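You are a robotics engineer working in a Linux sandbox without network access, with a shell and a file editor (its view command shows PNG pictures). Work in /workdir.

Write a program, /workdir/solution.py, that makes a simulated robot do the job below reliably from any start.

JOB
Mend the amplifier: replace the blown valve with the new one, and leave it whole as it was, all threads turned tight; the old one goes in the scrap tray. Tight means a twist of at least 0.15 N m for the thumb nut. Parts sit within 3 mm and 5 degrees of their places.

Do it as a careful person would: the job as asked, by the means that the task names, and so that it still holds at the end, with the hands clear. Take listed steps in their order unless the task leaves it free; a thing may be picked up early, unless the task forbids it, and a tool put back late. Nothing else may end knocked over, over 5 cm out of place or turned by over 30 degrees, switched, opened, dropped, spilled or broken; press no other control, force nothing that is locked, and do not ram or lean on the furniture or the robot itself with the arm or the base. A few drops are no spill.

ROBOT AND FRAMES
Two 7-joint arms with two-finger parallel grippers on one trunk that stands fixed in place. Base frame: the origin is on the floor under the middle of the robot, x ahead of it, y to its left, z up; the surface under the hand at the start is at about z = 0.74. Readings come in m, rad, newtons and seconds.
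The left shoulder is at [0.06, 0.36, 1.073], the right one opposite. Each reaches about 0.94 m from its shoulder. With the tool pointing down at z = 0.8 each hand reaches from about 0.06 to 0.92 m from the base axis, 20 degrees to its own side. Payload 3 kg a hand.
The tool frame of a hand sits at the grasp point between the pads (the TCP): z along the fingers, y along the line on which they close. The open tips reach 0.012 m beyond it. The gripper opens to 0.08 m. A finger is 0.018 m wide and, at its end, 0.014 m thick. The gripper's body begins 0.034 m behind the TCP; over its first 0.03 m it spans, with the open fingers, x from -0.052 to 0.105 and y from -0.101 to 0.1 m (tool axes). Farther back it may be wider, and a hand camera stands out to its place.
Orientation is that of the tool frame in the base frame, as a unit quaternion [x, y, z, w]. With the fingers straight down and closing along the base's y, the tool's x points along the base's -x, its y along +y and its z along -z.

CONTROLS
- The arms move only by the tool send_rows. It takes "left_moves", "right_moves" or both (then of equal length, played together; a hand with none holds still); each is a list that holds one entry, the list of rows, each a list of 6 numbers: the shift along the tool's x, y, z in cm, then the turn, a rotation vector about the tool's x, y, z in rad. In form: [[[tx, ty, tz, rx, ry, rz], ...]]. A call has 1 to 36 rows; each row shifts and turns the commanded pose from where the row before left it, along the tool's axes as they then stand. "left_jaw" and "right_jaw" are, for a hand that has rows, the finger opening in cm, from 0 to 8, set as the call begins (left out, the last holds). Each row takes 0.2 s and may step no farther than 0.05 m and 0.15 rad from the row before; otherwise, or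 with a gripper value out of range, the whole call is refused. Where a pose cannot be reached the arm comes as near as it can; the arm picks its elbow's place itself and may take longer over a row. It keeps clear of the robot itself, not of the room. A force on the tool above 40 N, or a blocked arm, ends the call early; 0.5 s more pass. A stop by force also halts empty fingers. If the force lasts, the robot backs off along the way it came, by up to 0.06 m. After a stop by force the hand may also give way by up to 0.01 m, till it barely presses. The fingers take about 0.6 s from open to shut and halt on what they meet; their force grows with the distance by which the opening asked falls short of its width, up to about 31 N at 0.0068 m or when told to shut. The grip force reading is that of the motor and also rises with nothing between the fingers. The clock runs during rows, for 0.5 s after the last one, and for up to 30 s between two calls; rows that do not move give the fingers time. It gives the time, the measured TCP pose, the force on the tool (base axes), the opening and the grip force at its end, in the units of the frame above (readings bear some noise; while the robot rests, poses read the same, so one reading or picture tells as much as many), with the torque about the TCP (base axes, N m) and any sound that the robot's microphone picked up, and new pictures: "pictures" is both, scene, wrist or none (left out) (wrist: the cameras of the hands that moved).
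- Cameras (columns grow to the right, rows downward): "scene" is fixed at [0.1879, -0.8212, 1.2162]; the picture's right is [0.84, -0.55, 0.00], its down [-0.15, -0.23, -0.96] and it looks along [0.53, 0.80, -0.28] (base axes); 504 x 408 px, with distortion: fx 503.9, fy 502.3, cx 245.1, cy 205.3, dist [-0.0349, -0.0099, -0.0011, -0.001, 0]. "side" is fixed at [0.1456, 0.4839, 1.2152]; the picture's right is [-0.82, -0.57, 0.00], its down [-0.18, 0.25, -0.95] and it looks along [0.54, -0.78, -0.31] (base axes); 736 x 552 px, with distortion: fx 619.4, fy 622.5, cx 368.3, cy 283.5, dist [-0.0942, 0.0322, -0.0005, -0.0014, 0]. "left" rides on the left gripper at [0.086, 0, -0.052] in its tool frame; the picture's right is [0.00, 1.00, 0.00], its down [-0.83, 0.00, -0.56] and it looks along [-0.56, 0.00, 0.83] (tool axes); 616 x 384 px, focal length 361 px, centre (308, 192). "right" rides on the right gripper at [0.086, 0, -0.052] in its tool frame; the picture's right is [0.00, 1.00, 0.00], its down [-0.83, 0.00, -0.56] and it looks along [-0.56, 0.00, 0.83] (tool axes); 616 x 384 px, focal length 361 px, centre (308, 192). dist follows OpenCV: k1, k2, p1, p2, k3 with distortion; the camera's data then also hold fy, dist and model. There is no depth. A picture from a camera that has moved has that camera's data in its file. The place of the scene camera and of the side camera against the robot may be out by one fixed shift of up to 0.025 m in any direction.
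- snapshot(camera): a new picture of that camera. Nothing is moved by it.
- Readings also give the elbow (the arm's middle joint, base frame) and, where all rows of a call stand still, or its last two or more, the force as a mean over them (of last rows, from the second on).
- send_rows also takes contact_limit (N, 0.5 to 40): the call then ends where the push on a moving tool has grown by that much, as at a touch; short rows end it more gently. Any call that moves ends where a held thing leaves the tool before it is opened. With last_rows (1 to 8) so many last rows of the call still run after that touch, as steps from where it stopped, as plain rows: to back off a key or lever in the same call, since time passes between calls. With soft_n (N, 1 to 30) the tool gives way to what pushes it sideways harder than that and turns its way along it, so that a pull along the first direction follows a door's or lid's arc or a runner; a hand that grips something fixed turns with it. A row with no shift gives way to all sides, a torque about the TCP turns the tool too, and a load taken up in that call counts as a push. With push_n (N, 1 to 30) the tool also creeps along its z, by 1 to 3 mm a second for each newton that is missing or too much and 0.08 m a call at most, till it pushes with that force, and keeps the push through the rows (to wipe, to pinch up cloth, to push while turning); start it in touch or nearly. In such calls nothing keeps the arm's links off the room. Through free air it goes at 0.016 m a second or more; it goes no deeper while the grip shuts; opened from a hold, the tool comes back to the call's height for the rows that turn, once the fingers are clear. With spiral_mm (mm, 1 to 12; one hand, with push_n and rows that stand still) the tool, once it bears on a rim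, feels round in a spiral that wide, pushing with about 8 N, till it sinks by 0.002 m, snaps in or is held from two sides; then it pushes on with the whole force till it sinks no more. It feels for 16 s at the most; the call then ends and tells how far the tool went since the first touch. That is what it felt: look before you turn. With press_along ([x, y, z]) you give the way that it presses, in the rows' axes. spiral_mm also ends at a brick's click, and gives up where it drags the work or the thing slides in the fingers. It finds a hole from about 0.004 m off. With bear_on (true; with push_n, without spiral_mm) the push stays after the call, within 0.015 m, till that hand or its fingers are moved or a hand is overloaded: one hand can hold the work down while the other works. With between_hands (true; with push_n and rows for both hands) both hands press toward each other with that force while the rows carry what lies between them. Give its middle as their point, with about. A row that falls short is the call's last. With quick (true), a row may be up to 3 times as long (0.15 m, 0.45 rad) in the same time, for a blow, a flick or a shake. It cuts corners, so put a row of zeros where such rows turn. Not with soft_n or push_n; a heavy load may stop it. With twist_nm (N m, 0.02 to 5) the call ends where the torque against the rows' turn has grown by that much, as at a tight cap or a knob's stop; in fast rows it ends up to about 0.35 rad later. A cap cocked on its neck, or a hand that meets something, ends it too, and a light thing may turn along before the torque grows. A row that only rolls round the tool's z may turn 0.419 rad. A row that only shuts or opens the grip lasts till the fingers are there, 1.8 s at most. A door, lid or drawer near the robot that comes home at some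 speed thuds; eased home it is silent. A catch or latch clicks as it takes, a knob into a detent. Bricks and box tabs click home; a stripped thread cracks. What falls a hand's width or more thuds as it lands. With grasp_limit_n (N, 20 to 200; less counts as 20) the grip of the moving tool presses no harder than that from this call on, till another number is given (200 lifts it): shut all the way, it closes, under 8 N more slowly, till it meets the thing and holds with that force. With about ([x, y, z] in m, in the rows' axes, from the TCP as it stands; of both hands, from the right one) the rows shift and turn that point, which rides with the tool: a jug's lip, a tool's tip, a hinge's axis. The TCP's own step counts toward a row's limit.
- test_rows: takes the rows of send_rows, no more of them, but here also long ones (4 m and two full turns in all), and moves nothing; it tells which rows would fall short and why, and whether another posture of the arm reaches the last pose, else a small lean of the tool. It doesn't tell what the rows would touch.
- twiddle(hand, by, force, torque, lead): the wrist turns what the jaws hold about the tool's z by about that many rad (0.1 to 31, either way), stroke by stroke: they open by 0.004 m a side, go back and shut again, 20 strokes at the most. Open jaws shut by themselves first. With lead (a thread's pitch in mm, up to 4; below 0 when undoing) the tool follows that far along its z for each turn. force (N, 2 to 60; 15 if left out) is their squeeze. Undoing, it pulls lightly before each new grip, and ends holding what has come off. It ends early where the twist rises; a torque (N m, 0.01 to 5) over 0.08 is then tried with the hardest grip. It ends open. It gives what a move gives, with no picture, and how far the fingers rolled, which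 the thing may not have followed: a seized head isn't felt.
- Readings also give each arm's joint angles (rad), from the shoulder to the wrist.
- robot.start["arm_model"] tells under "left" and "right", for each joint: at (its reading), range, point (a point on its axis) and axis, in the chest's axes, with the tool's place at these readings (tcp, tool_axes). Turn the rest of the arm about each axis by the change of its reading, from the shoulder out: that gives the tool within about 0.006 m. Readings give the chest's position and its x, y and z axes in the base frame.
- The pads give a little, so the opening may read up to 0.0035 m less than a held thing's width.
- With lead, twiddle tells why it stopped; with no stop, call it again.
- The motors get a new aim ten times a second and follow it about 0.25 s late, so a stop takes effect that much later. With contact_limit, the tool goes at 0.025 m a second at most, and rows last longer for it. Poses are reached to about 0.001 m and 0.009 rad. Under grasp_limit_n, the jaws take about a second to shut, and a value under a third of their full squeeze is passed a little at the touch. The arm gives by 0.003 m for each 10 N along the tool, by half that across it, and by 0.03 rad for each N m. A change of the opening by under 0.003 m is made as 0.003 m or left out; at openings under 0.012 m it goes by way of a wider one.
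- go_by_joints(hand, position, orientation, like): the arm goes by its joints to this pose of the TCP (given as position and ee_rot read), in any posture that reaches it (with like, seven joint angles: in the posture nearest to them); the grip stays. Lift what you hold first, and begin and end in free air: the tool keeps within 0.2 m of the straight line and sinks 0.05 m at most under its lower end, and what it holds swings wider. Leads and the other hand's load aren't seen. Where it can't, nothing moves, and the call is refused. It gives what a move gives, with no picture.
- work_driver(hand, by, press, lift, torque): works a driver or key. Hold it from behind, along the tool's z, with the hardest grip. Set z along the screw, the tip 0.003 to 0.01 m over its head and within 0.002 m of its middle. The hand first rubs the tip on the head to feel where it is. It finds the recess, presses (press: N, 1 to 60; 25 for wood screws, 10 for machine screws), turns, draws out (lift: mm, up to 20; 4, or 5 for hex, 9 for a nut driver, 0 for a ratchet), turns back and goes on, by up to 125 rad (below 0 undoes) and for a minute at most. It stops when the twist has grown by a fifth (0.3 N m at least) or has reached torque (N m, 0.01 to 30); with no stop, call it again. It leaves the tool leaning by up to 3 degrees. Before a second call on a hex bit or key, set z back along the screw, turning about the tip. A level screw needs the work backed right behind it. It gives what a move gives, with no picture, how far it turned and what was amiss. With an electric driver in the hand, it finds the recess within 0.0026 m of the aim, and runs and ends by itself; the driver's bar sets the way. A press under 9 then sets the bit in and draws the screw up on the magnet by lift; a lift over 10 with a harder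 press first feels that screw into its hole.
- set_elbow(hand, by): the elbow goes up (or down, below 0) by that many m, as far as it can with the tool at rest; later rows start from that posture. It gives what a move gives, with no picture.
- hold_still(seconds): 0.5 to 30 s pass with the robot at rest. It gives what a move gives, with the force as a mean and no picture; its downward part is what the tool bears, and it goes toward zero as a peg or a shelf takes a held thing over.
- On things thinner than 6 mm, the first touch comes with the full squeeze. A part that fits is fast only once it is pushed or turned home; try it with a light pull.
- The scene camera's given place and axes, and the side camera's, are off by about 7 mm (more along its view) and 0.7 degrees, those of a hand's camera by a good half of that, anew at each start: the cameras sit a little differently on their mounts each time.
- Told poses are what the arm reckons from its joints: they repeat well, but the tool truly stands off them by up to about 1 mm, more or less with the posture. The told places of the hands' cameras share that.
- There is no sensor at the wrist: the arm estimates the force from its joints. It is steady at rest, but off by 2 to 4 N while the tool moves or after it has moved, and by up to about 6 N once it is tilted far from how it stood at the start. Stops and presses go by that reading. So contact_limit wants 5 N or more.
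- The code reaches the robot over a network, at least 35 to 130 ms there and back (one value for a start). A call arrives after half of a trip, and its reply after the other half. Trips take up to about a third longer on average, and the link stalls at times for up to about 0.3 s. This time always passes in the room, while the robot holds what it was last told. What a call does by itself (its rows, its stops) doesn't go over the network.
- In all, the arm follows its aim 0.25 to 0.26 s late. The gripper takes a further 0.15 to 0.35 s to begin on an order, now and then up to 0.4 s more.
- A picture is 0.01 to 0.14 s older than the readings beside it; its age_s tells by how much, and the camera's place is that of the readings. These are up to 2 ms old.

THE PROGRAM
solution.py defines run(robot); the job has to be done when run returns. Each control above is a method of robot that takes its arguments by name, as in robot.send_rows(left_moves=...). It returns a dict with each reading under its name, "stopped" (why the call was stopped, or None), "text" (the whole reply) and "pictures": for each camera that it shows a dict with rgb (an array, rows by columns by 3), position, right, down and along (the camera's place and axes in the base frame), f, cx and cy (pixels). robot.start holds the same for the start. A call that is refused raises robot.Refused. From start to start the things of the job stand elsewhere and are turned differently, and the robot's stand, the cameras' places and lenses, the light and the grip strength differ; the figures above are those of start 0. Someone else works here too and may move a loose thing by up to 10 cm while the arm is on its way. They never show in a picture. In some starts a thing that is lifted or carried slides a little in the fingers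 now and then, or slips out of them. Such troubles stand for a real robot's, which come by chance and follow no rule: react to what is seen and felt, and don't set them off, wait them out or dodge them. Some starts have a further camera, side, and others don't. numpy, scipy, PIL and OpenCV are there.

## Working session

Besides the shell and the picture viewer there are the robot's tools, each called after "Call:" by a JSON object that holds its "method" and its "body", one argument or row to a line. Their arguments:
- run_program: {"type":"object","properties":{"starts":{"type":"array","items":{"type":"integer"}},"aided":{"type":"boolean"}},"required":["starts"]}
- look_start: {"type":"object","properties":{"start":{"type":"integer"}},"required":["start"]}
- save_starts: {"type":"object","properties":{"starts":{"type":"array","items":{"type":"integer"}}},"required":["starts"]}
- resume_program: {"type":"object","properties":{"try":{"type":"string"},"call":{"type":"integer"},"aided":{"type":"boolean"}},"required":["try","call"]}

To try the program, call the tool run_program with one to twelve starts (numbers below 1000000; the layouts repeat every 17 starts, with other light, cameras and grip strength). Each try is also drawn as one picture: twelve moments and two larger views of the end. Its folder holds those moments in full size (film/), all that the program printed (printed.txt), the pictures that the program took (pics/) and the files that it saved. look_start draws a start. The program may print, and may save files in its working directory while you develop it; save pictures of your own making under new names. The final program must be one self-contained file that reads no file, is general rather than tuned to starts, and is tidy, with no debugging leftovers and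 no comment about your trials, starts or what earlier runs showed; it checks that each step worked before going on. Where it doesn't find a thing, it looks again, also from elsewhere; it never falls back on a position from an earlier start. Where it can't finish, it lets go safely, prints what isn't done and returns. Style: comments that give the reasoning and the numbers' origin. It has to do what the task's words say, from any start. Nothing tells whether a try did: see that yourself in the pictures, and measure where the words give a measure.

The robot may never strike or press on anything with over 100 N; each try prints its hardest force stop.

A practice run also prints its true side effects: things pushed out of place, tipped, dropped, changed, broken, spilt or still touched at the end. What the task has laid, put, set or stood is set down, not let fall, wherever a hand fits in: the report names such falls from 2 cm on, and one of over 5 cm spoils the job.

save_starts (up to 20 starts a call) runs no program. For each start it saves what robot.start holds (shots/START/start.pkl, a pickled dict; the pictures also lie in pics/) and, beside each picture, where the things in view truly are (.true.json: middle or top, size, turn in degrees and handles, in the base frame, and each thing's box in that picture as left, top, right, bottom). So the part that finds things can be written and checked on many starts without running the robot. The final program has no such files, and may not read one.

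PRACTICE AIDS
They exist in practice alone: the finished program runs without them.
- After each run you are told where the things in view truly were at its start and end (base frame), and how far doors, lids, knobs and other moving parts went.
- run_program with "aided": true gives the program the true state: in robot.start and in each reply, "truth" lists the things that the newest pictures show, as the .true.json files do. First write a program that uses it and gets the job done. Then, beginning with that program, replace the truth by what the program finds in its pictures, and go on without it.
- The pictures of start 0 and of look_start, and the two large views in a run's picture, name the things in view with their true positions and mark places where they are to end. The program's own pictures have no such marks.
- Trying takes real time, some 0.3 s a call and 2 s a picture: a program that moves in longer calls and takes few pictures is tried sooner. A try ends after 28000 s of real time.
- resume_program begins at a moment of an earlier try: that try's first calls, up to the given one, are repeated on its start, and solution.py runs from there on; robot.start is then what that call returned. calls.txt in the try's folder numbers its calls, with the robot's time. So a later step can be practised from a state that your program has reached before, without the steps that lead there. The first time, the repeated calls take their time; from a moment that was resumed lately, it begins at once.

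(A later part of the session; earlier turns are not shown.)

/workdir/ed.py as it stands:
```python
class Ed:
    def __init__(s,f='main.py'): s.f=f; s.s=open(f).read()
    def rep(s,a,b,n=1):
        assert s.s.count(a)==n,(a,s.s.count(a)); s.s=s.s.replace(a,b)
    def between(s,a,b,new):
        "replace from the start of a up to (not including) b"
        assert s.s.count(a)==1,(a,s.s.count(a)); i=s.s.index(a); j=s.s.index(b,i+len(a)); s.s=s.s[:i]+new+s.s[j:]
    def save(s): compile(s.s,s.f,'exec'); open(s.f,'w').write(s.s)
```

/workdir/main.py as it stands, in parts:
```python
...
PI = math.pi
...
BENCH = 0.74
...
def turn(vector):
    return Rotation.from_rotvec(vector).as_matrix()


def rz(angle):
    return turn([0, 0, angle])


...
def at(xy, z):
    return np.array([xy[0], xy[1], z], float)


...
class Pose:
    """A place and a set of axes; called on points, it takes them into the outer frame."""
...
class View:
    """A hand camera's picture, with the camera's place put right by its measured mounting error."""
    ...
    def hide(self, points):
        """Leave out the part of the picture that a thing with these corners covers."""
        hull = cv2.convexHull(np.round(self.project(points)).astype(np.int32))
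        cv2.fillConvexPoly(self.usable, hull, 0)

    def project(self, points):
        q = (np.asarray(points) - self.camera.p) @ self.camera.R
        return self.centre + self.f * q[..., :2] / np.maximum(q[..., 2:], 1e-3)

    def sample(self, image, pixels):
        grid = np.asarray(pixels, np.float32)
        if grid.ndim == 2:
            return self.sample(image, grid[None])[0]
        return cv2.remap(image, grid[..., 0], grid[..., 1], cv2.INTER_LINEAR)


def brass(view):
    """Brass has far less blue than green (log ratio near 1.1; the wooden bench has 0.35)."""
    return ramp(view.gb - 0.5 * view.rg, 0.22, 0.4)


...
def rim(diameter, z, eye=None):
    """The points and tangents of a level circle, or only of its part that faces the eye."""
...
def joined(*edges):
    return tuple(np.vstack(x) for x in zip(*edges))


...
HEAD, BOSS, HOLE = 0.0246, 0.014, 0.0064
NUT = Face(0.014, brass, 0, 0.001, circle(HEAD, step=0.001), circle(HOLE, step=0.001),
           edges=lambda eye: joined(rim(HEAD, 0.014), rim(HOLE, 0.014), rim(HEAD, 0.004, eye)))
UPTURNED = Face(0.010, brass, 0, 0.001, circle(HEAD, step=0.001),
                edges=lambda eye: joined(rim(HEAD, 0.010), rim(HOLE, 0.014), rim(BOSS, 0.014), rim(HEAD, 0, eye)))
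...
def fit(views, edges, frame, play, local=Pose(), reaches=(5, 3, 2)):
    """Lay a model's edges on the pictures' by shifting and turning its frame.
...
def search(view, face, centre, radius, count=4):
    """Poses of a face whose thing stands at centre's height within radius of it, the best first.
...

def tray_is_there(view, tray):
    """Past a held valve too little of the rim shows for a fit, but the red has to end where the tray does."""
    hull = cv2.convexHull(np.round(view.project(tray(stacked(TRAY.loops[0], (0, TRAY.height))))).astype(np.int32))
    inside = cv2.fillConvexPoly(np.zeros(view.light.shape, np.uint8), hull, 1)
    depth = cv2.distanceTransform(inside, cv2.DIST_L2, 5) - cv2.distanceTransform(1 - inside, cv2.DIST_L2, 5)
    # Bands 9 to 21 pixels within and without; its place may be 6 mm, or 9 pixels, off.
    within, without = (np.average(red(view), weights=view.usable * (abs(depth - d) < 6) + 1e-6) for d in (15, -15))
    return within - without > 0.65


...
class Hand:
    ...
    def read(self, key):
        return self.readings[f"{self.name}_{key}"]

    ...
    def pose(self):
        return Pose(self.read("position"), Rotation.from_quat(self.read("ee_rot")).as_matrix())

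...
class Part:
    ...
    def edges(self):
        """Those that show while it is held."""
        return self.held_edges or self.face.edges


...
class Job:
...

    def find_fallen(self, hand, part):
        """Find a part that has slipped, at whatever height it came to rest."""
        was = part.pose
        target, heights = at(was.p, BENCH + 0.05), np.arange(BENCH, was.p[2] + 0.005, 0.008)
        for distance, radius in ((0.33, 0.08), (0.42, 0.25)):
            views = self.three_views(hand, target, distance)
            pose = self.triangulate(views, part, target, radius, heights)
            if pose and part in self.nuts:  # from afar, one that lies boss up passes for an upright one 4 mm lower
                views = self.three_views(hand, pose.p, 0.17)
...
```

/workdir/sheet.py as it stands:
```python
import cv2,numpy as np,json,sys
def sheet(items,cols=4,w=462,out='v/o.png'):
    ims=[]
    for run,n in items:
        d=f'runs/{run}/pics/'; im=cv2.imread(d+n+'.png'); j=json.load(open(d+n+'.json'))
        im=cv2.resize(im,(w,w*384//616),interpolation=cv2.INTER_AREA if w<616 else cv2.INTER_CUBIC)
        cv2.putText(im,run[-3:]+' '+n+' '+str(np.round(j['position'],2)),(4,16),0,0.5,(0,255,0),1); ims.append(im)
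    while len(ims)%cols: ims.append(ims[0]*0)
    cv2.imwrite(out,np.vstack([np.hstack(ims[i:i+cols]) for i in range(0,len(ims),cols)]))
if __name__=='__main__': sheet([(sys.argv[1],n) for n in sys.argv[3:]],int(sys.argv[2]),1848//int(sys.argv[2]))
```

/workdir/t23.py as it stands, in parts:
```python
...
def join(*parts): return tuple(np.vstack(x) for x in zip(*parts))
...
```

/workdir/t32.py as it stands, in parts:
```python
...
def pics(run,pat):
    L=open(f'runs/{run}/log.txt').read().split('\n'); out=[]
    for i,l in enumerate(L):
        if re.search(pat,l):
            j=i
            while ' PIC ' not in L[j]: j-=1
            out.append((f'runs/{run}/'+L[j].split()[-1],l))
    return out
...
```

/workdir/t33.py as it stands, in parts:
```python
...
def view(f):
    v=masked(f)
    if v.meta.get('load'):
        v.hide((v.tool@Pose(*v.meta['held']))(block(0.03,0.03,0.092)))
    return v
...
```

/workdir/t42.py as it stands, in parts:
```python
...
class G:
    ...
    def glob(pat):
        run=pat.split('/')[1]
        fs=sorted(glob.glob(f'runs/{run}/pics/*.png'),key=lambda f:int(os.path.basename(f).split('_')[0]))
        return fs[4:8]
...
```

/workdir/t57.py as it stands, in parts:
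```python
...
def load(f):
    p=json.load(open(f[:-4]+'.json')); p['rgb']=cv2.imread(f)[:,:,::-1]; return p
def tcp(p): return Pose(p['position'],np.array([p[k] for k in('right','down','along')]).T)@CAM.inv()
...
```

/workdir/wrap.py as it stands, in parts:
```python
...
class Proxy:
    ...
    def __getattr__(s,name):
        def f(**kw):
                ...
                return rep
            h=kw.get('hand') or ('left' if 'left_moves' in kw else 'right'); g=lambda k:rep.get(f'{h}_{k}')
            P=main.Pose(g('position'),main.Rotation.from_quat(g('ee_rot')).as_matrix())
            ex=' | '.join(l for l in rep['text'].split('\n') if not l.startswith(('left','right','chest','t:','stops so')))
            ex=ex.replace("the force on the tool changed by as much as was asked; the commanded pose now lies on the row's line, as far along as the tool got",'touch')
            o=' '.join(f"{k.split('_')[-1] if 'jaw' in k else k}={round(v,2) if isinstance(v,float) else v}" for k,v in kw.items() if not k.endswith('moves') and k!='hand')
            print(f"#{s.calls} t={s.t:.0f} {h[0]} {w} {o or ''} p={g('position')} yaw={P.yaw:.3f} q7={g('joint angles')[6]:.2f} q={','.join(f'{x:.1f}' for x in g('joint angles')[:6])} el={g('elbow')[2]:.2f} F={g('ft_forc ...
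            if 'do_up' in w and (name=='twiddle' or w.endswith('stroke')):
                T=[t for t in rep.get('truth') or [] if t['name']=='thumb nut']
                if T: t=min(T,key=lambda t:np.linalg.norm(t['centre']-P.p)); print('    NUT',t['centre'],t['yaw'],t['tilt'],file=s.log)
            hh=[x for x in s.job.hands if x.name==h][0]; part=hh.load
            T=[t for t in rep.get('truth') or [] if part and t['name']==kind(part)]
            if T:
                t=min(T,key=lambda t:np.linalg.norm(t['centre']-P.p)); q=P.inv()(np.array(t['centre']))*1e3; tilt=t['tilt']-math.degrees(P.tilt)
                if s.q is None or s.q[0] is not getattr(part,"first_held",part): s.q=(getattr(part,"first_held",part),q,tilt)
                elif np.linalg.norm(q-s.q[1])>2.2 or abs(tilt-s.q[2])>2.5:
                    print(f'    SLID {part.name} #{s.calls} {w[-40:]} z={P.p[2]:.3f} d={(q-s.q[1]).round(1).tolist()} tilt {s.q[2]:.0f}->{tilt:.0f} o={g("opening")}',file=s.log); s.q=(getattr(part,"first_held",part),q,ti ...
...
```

```bash
cd /workdir && python - <<'EOF'
import glob,json,numpy as np
from t57 import tcp
fs=sorted(glob.glob('runs/056_start232/pics/*.json'),key=lambda f:int(f.split('/')[-1].split('_')[0]))
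fs=[f for f in fs if 'true' not in f and ('left' in f or 'right' in f) and int(f.split('/')[-1].split('_')[0])>130]
out=[]
for f in fs:
    t=tcp(json.load(open(f))); out.append(f"{f.split('/')[-1][:-5]}({t.p[0]:.3f},{t.p[1]:.3f},{t.p[2]:.3f},{t.yaw:.1f})")
print(' '.join(out))
EOF
python sheet.py 046_start219 4 737_left >/dev/null; python - <<'EOF'
import sys; sys.path.insert(0,'/workdir')
import os; os.chdir('/workdir')
from sheet import sheet
sheet([('046_start219','737_left'),('046_start212','728_right'),('042_start201','788_left'),('042_start210','779_left')],4,462,'v/o.png')
EOF
```

```text
133_left(0.656,-0.093,0.975,0.7) 138_left(0.450,-0.245,0.971,0.3) 144_left(0.450,-0.144,0.970,-0.3) 152_right(0.658,-0.297,0.977,0.9) 216_right(0.658,-0.296,0.942,-2.8) 226_right(0.511,-0.222,0.786,0.8) 232_right(0.509,-0.220,0.801,0.8) 244_left(0.655,-0.093,0.976,-1.4) 304_left(0.655,-0.094,0.942,1.1) 313_left(0.671,0.091,0.786,-1.3) 320_left(0.670,0.091,0.800,-1.3) 334_right(0.657,-0.196,0.932,1.6) 344_right(0.429,0.229,0.912,1.6) 351_right(0.429,0.229,0.926,1.6) 361_right(0.658,-0.195,0.950,1.1) 420_right(0.657,-0.196,0.916,-2.5) 429_right(0.589,0.090,0.786,1.6) 435_right(0.589,0.090,0.802,1.6) 448_right(0.657,-0.196,0.895,1.6) 457_right(0.532,-0.150,0.784,-0.0) 463_right(0.530,-0.151,0.800,-0.0) 469_right(0.632,-0.196,0.986,0.0) 473_right(0.402,-0.037,0.999,-0.0) 482_right(0.657,-0.241,0.869,0.8) 485_right(0.658,-0.241,0.894,0.8) 492_right(0.528,-0.049,1.034,2.9) 503_right(0.488,-0.046,0.923,-2.7) 522_right(0.488,-0.044,0.889,-3.0) 533_right(0.483,-0.138,1.000,1.4) 534_right(0.483,-0.138,1.000,1.4) 538_right(0.425,-0.400,1.065,0.7) 543_right(0.459,-0.334,0.906,0.0) 550_right(0.495,-0.336,0.882,0.7) 554_right(0.495,-0.335,0.825,0.7) 565_right(0.657,-0.241,0.898,0.8) 582_right(0.621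,-0.240,0.949,0.0) 588_right(0.433,-0.150,0.973,-0.0) 595_right(0.532,-0.151,0.790,-0.0) 600_right(0.532,-0.150,0.755,-0.0) 610_right(0.658,-0.196,0.919,1.6) 620_right(0.583,-0.008,0.978,1.5) 627_right(0.590,0.090,0.796,0.8) 649_right(0.591,0.090,0.756,2.4) 660_right(0.658,-0.196,0.928,1.1) 666_right(0.657,-0.196,0.910,1.1) 739_right(0.431,0.132,1.113,1.6) 745_right(0.430,0.229,0.931,1.6) 749_right(0.430,0.231,0.882,1.6) 760_right(0.656,-0.194,1.078,1.6) 763_right(0.655,-0.194,0.950,1.6) 774_right(0.434,-0.281,0.979,0.7) 781_right(0.511,-0.222,0.796,0.8) 800_right(0.511,-0.221,0.756,2.4) 810_right(0.465,-0.306,1.014,1.1) 813_right(0.549,-0.310,1.014,2.0) 816_right(0.414,-0.238,1.014,0.2) 819_right(0.442,-0.352,1.089,1.1) 823_right(0.571,-0.356,1.089,2.0) 826_right(0.365,-0.248,1.089,0.2) 831_right(0.551,-0.309,0.948,1.0) 838_right(0.628,-0.328,0.965,1.9) 842_right(0.477,-0.250,0.998,0.1) 846_right(0.547,-0.321,0.979,1.1) 850_right(0.527,-0.354,1.036,1.0) 853_right(0.681,-0.343,1.036,2.2) 856_right(0.460,-0.216,1.036,-0.2) 875_right(0.540,-0.320,0.978,1.0) 879_right(0.520,-0.353,1.037,1.1) 882_right(0.674,-0.342,1.037,2.2) 885_right(0.453,-0.214,1.037,-0.2) 903_right(0.540,-0.320,0.978,1.0) 907_right(0.520,-0.353,1.036,1.0) 911_right(0.675,-0.342,1.036,2.2) 914_right(0.454,-0.215,1.037,-0.2) 932_right(0.541,-0.320,0.979,1.0) 936_right(0.521,-0.354,1.036,1.0) 939_right(0.675,-0.342,1.037,2.2) 942_right(0.454,-0.215,1.036,-0.2) 964_right(0.452,-0.247,0.970,0.3) 969_right(0.452,-0.145,0.971,-0.3) 973_right(0.537,-0.319,1.014,1.0) 976_right(0.622,-0.328,1.014,1.9) 979_right(0.492,-0.247,1.014,0.1) 984_right(0.550,-0.309,0.948,1.0) 991_right(0.628,-0.327,0.965,1.9) 997_right(0.542,-0.242,0.898,0.1) 1002_right(0.547,-0.320,0.978,1.0) 1006_right(0.528,-0.353,1.036,1.1) 1009_right(0.682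,-0.342,1.037,2.2) 1013_right(0.461,-0.214,1.036,-0.2) 1031_right(0.540,-0.321,0.978,1.0) 1035_right(0.520,-0.355,1.037,1.0) 1038_right(0.674,-0.343,1.037,2.2) 1041_right(0.455,-0.214,1.037,-0.2) 1057_right(0.541,-0.320,0.978,1.0) 1062_right(0.521,-0.353,1.037,1.1) 1065_right(0.675,-0.340,1.037,2.2) 1068_right(0.455,-0.214,1.036,-0.1) 1086_right(0.541,-0.320,0.979,1.0) 1090_right(0.521,-0.353,1.036,1.0) 1093_right(0.675,-0.342,1.037,2.2) 1096_right(0.455,-0.215,1.036,-0.2) 1119_right(0.452,-0.246,0.971,0.3) 1124_right(0.452,-0.144,0.970,-0.3) 1128_right(0.505,-0.298,1.015,1.1) 1131_right(0.589,-0.302,1.014,2.0) 1134_right(0.454,-0.229,1.014,0.2) 1139_right(0.544,-0.281,0.916,1.0) 1146_right(0.613,-0.317,0.965,1.9) 1152_right(0.547,-0.230,0.865,0.1) 1157_right(0.529,-0.311,0.978,1.0) 1175_right(0.452,-0.219,0.978,0.3) 1181_right(0.551,-0.196,0.796,-0.0) 1185_right(0.551,-0.196,0.756,-0.0) 1195_right(0.658,-0.297,0.955,0.9) 1201_right(0.657,-0.296,0.937,0.9) 1275_left(0.646,0.185,0.977,-1.3) 1281_left(0.670,0.091,0.795,-2.1) 1300_left(0.670,0.091,0.756,-0.5) 1310_left(0.656,-0.093,0.956,-1.4) 1316_left(0.655,-0.093,0.937,-1.4)
```

View /workdir/v/o.png

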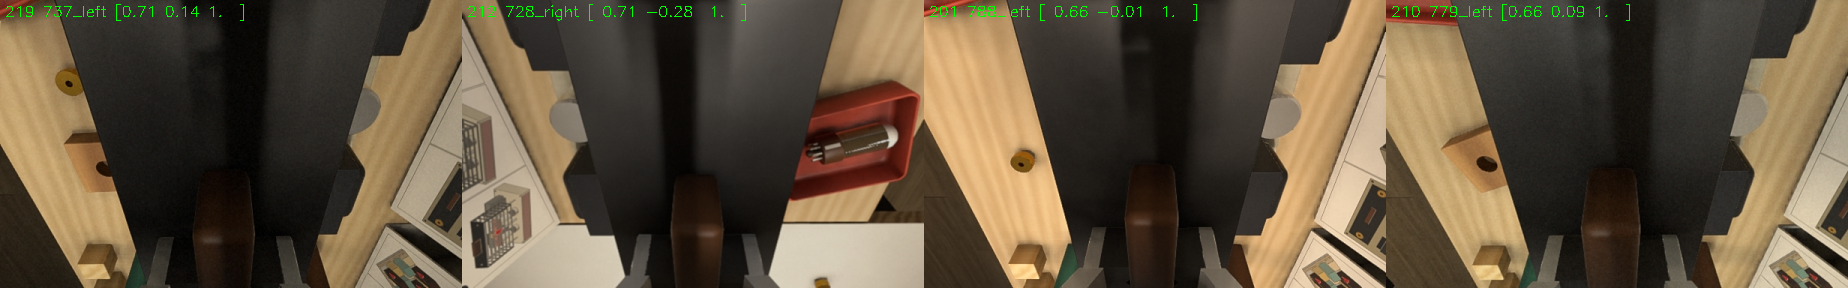

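```bash
cd /workdir && python sheet.py 056_start232 4 831_right 838_right 842_right 846_right 850_right 853_right 856_right 875_right 997_right 1002_right 1096_right 1139_right 1146_right 1152_right 1157_right 1175_right; sed -n '856,876p' runs/056_start232/calls.txt | tr '\n' ';'
```

```text
856 1232.4 s send_rows;857 1233.2 s send_rows;858 1233.9 s send_rows;859 1234.7 s send_rows;860 1239.0 s send_rows;861 1240.0 s send_rows;862 1241.3 s send_rows;863 1242.3 s send_rows;864 1242.3 s test_rows;865 1243.7 s send_rows;866 1243.8 s test_rows;867 1245.8 s send_rows;868 1247.8 s go_by_joints;869 1249.1 s send_rows;870 1249.2 s snapshot;871 1250.1 s send_rows;872 1251.1 s go_by_joints;873 1251.8 s send_rows;874 1251.9 s snapshot;875 1254.3 s go_by_joints;876 1255.0 s send_rows;
```

View /workdir/v/o.png

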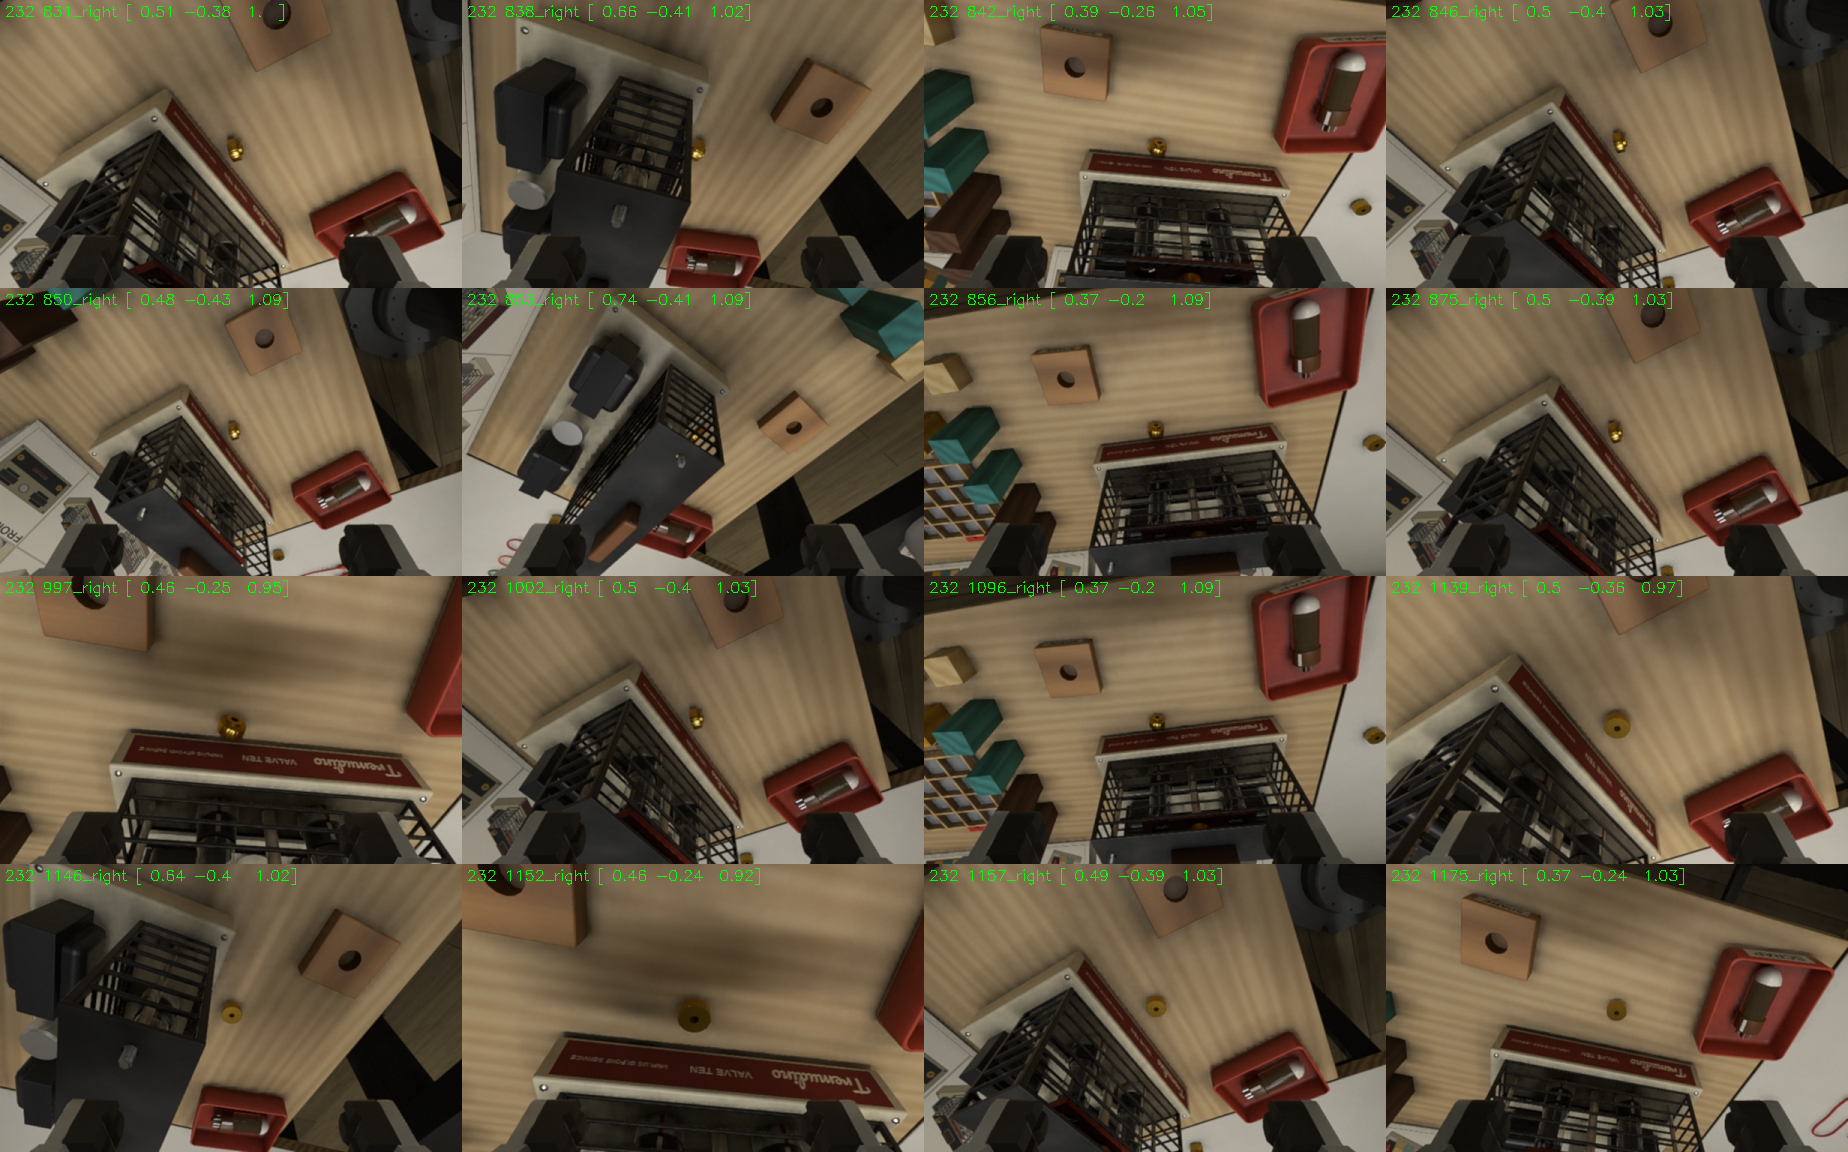

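```bash
cd /workdir; grep -H "DROP.*nut" runs/*/log.txt | grep -E "\], (8[0-9]|9[0-9]|[3-7][0-9]|1[0-5][0-9])\)" | cut -c1-230; echo; grep -c "DROP.*nut" runs/*/log.txt | awk -F: '{s+=$2} END{print s" nut drops"}'; grep -H "FALLEN.*nut" runs/*/log.txt | wc -l; cat runs/046_start217/printed.txt; python - <<'EOF'
import glob,json,numpy as np
from t57 import tcp
fs=sorted(glob.glob('runs/046_start217/pics/*.json'),key=lambda f:int(f.split('/')[-1].split('_')[0]))
fs=[f for f in fs if 'true' not in f and ('left' in f or 'right' in f) and int(f.split('/')[-1].split('_')[0])>150]
print(' '.join(f"{f.split('/')[-1][:-5]}({tcp(json.load(open(f))).p.round(2).tolist()})" for f in fs[-62:-36]))
EOF
```

```text
45 nut drops
84
Trying again: the retainer's nut slipped out of the fingers.
Trying again: the retainer's nut is not to be found.
Trying again: the right hand did not get to [ 0.891 -0.068  0.972]: out of reach.
Trying again: the retainer's nut is not to be found.
Trying again: the retainer's nut is not to be found.
Stopped: the retainer's nut is not to be found.
Not done: take off the retainer's nut; take off the retainer; tell which valve is blown; lay the blown valve in the tray; see that it lies there; fit the new valve; put the retainer back; do up the retainer's nut; put the cage back; do up the right cage nut; do up the left cage nut.
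206_right([0.71, -0.04, 0.94]) 216_right([0.55, 0.15, 0.79]) 222_right([0.55, 0.15, 0.8]) 234_left([0.71, 0.16, 0.98]) 294_left([0.71, 0.16, 0.94]) 304_left([0.71, 0.34, 0.79]) 310_left([0.71, 0.34, 0.8]) 319_left([0.71, 0.05, 0.93])
```

```bash
cd /workdir && python - <<'EOF'
import glob,json,numpy as np
from t57 import tcp
from sheet import sheet
fs=sorted(glob.glob('runs/046_start217/pics/*.json'),key=lambda f:int(f.split('/')[-1].split('_')[0]))
ns=[f.split('/')[-1][:-5] for f in fs if 'true' not in f and ('left' in f or 'right' in f) and int(f.split('/')[-1].split('_')[0])>400]
print(len(ns),' '.join(ns))
sheet([('046_start217',n) for n in ns[1:13]],4,462)
EOF
grep -lE "nut slipped" runs/*/printed.txt | wc -l; for f in $(grep -lE "nut slipped" runs/*/printed.txt); do d=$(dirname $f); if [ -f $d/log.txt ] && grep -q DROP $d/log.txt; then :; else echo $d $(tail -1 $f | cut -c1-40); fi; done
```

```text
33 406_left 414_left 417_left 420_left 423_left 426_left 430_left 433_left 437_left 442_left 446_left 449_left 452_left 486_left 491_left 495_left 498_left 501_left 504_left 507_left 520_left 626_right 642_right 647_right 693_right 699_right 704_right 726_right 861_right 867_right 872_right 894_right 1028_right
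6
runs/015_start10 Stopped: the right cage nut slipped out
runs/046_start215 The new valve is in, and the amplifier i
runs/046_start217 Not done: take off the retainer's nut; t
runs/056_start230 The new valve is in, and the amplifier i
runs/056_start232 The new valve is in, and the amplifier i
runs/056_start235 The new valve is in, and the amplifier i
```

View /workdir/v/o.png

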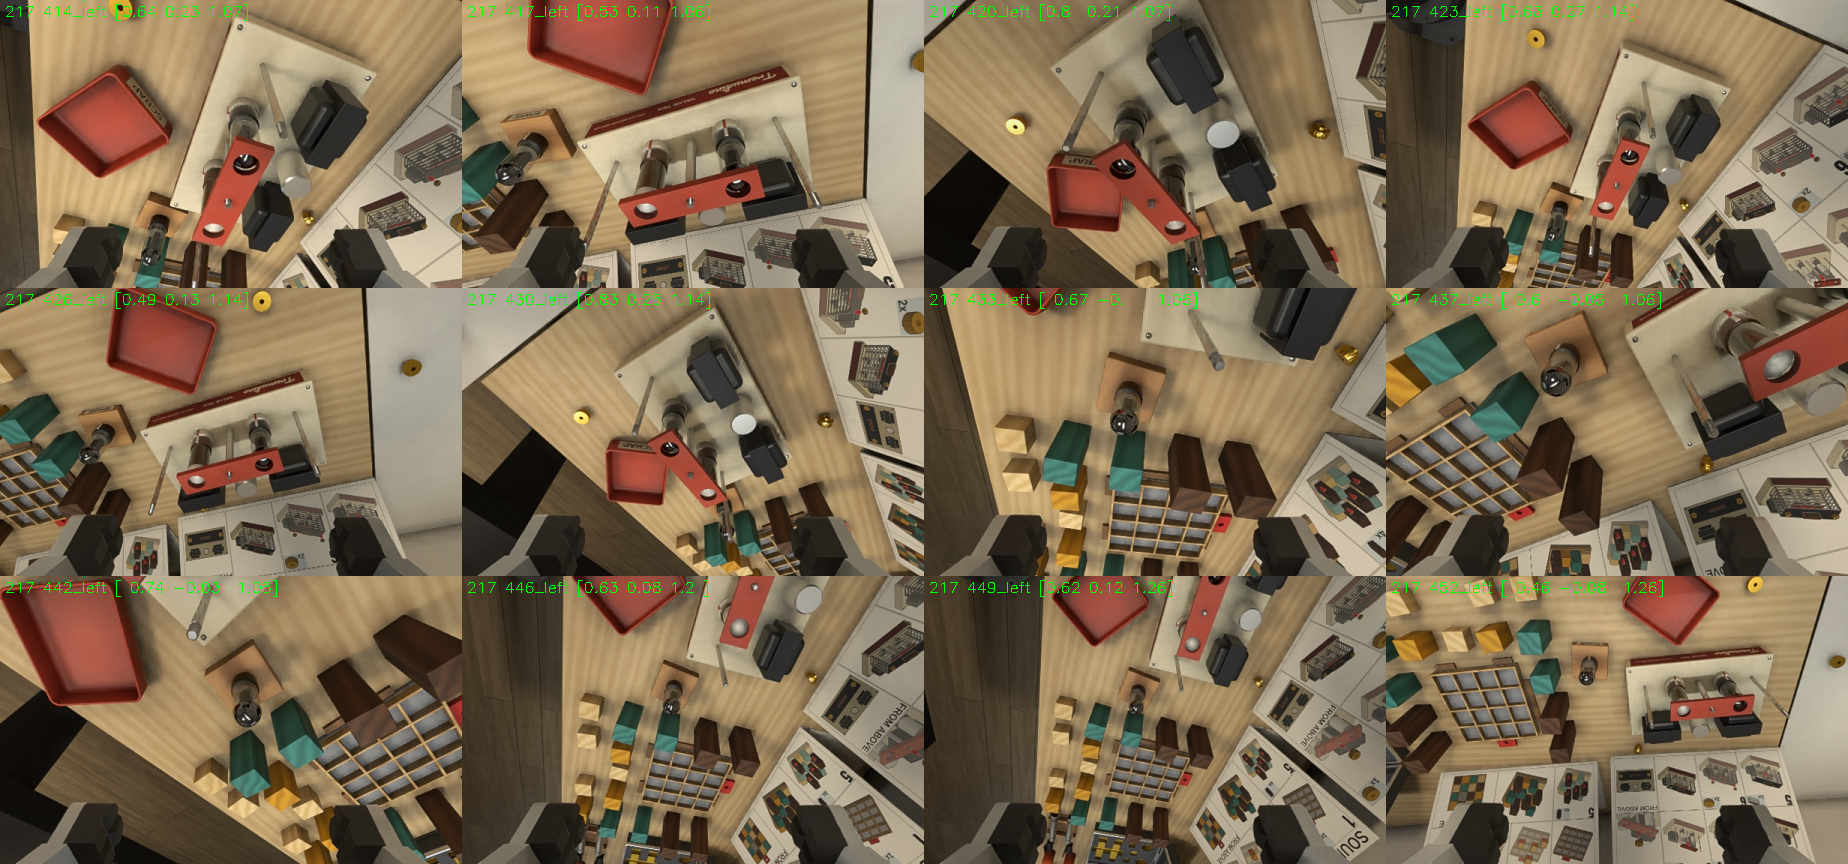

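```bash
cd /workdir && python - <<'EOF'
from ed import Ed
e=Ed()
e.rep('''def tray_is_there(view, tray):
''','''def rolled_nut_edges(eye):
    """Seen nearly edge on, a nut shows the whole of its nearer face, and the near halves of its other rims."""
    if eye[2] > 0.009:
        return NUT.edges(eye)
    return joined(rim(HEAD, 0.004), rim(BOSS, 0), rim(HEAD, 0.014, eye))


def search_rolled(views, centre, radius):
    """Poses of nuts that stand on their rims on the bench, within radius of centre, the best first."""
    X, Y = np.meshgrid(*(np.arange(c - radius, c + radius, 0.002) for c in centre[:2]), indexing="ij")
    middles = np.stack([X, Y, np.full_like(X, BENCH + HEAD / 2)], -1)
    colour = np.mean([view.sample(brass(view) * view.usable, view.project(middles)) for view in views], 0)
    colour, found = cv2.GaussianBlur(colour, (0, 0), 3), []
    on_rim = Pose(R=turn([PI / 2, 0, 0])) @ Pose((0, 0, -0.009))  # from the middle of its head
    while colour.max() > 0.35 and len(found) < 4:
        middle = middles[np.unravel_index(colour.argmax(), colour.shape)]
        fits = [fit(views, rolled_nut_edges, Pose(middle, rz(k * PI / 6)), (0.005, 0.005, 0.001, 0, 0, 0.2), on_rim)
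                for k in range(12)]
        found.append(max(fits, key=lambda pose: pose.support))
        colour[np.hypot(X - middle[0], Y - middle[1]) < HEAD] = 0
    return sorted(found, key=lambda pose: -pose.support)


def tray_is_there(view, tray):
''')
e.save()
EOF
cat > t58.py <<'EOF'
import sys,json,glob,numpy as np,cv2,re,pickle,time
import main; from main import *
from t57 import load,tcp
def views(run,names):
    st=pickle.load(open(f'runs/{run}/state01.st','rb')); V=[]
    for n in names:
        p=load(f'runs/{run}/pics/{n}.png'); v=View(p,st['hands']['right' in n]['mount']); t=tcp(p)
        for side in (1,-1): v.hide(t(list(itertools.product((-0.012,0.012),(side*0.039,side*0.066),(-0.03,0.013)))))
        V.append(v)
    return V
def flat(V,c,r):
    G=[(p.face.edges,p) for z in (BENCH-0.004,BENCH,BENCH+0.004,BENCH+0.008) for v in V for f in (NUT,UPTURNED) for p in search(v,f,at(c,z),r)[:2]]
    F=[fit(V,e,p,(0.005,0.005,0.005,0.05,0.05,0.05),reaches=(8,5,3,2)) for e,p in G]
    b=max(F,key=lambda f:f.support,default=None); return b and (b.p.round(3).tolist(),round(float(b.support),2))
def show(tag,V,c,r):
    t=time.time(); R=search_rolled(V,c,r); t=time.time()-t
    print(tag,[(p((0,0,.009)).round(3).tolist(),'head->',round(math.degrees(math.atan2(p.R[1,2],p.R[0,2]))),round(float(p.support),2)) for p in R],'| flat',flat(V,c,min(r,0.08)),f'{t:.1f}s')
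if __name__=='__main__':
    for ns in ((810,813,816),(819,823,826),(831,838,842),(846,850,856),(973,976,979),(984,991,997),(1128,1131,1134),(1139,1146,1152)):
        show(f'232 {ns}',views('056_start232',[f'{n}_right' for n in ns]),(0.59,-0.23),0.08)
    for ns in ((414,417,420),(423,426,430),(433,437,442)):
        show(f'217 {ns}',views('046_start217',[f'{n}_left' for n in ns]),(0.82,-0.02),0.1)
EOF
OMP_NUM_THREADS=1 python t58.py
```

```text
232 (810, 813, 816) [([0.592, -0.237, 0.75], 'head->', -10, 0.69)] | flat ([0.596, -0.236, 0.739], 0.57) 0.1s
232 (819, 823, 826) [([0.591, -0.236, 0.753], 'head->', -23, 0.65)] | flat ([0.595, -0.236, 0.737], 0.65) 0.1s
232 (831, 838, 842) [([0.592, -0.238, 0.75], 'head->', -6, 0.59)] | flat ([0.595, -0.235, 0.738], 0.6) 0.1s
232 (846, 850, 856) [([0.593, -0.237, 0.75], 'head->', -12, 0.68)] | flat ([0.59, -0.235, 0.737], 0.64) 0.1s
232 (973, 976, 979) [([0.593, -0.237, 0.751], 'head->', 171, 0.64)] | flat ([0.595, -0.236, 0.737], 0.55) 0.1s
232 (984, 991, 997) [([0.594, -0.236, 0.753], 'head->', -12, 0.73)] | flat ([0.596, -0.235, 0.738], 0.52) 0.1s
232 (1128, 1131, 1134) [([0.575, -0.225, 0.751], 'head->', -29, 0.46)] | flat ([0.577, -0.226, 0.741], 0.8) 0.1s
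232 (1139, 1146, 1152) [([0.578, -0.224, 0.751], 'head->', -91, 0.38)] | flat ([0.577, -0.226, 0.741], 0.87) 0.1s
217 (414, 417, 420) [([0.895, -0.07, 0.754], 'head->', -128, 0.61)] | flat None 0.1s
217 (423, 426, 430) [([0.895, -0.07, 0.754], 'head->', 56, 0.62)] | flat None 0.1s
217 (433, 437, 442) [([0.896, -0.069, 0.752], 'head->', -122, 0.72)] | flat None 0.1s
```

```bash
cd /workdir && cat > t58b.py <<'EOF'
from t58 import *
out=[]
for lg in sorted(glob.glob('runs/*/log.txt')):
    L=open(lg).read().split('\n'); pics=[]
    for l in L:
        if ' PIC ' in l: pics.append(l.split()[-1])
        if 'FALLEN' in l and 'nut at' in l:
            try: P=[pickle.load(open(lg[:-7]+n,'rb')) for n in pics[-3:]]
            except Exception: continue
            if any('find_fallen' not in p['where'] for p in P): continue
            c=np.array(eval(l[l.index('['):l.index(']')+1])); V=[]
            T=[t for t in P[-1]['truth'] if t['name']=='thumb nut']; t=min(T,key=lambda t:np.linalg.norm(t['centre']-c)) if T else None
            for p in P:
                p['rgb']=cv2.imdecode(p['png'],1); V.append(View(p,p['mount']))
            R=[r for r in search_rolled(V,c,0.03)]
            f=flat(V,c,0.02) if c[2]<0.76 else None
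            out.append((round(float(R[0].support),2) if R else 0,f and f[1],lg[5:-8],c.round(3).tolist(),t and t['tilt']))
for o in sorted(out,key=lambda o:-o[0])[:14]: print(o)
print(len(out),'lowest flat',sorted((o[1],o[0]) for o in out if o[1])[:8])
EOF
OMP_NUM_THREADS=1 timeout 550 python t58b.py
```

```text
(0.68, 0.92, '026_start10', [0.433, 0.128, 0.743], 180)
(0.66, 0.91, '026_start10', [0.452, 0.198, 0.743], None)
(0.64, 0.93, '026_start10', [0.452, 0.198, 0.743], None)
(0.64, 0.93, '026_start10', [0.433, 0.127, 0.743], 180)
(0.62, 0.93, '026_start10', [0.432, 0.122, 0.744], 180)
(0.62, 0.92, '026_start9', [0.479, 0.075, 0.743], None)
(0.57, 0.88, '026_start9', [0.49, 0.109, 0.743], 180)
(0.57, 0.89, '031_start10', [0.324, 0.526, 0.738], 180)
(0.55, 0.82, '026_start9', [0.56, 0.149, 0.747], 0)
(0.53, 0.81, '032_start3', [0.569, 0.124, 0.747], 180)
(0.53, 0.84, '032_start8', [0.606, 0.01, 0.747], 0)
(0.52, 0.9, '020_start0', [0.416, 0.27, 0.747], 0)
(0.52, 0.78, '031_start10', [0.482, 0.327, 0.747], 0)
(0.51, 0.72, '019_start10', [0.504, 0.351, 0.747], 0)
84 lowest flat [(0.58, 0.39), (0.6, 0.5), (0.61, 0.39), (0.69, 0.27), (0.71, 0.51), (0.72, 0.51), (0.77, 0.31), (0.78, 0.29)]
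```

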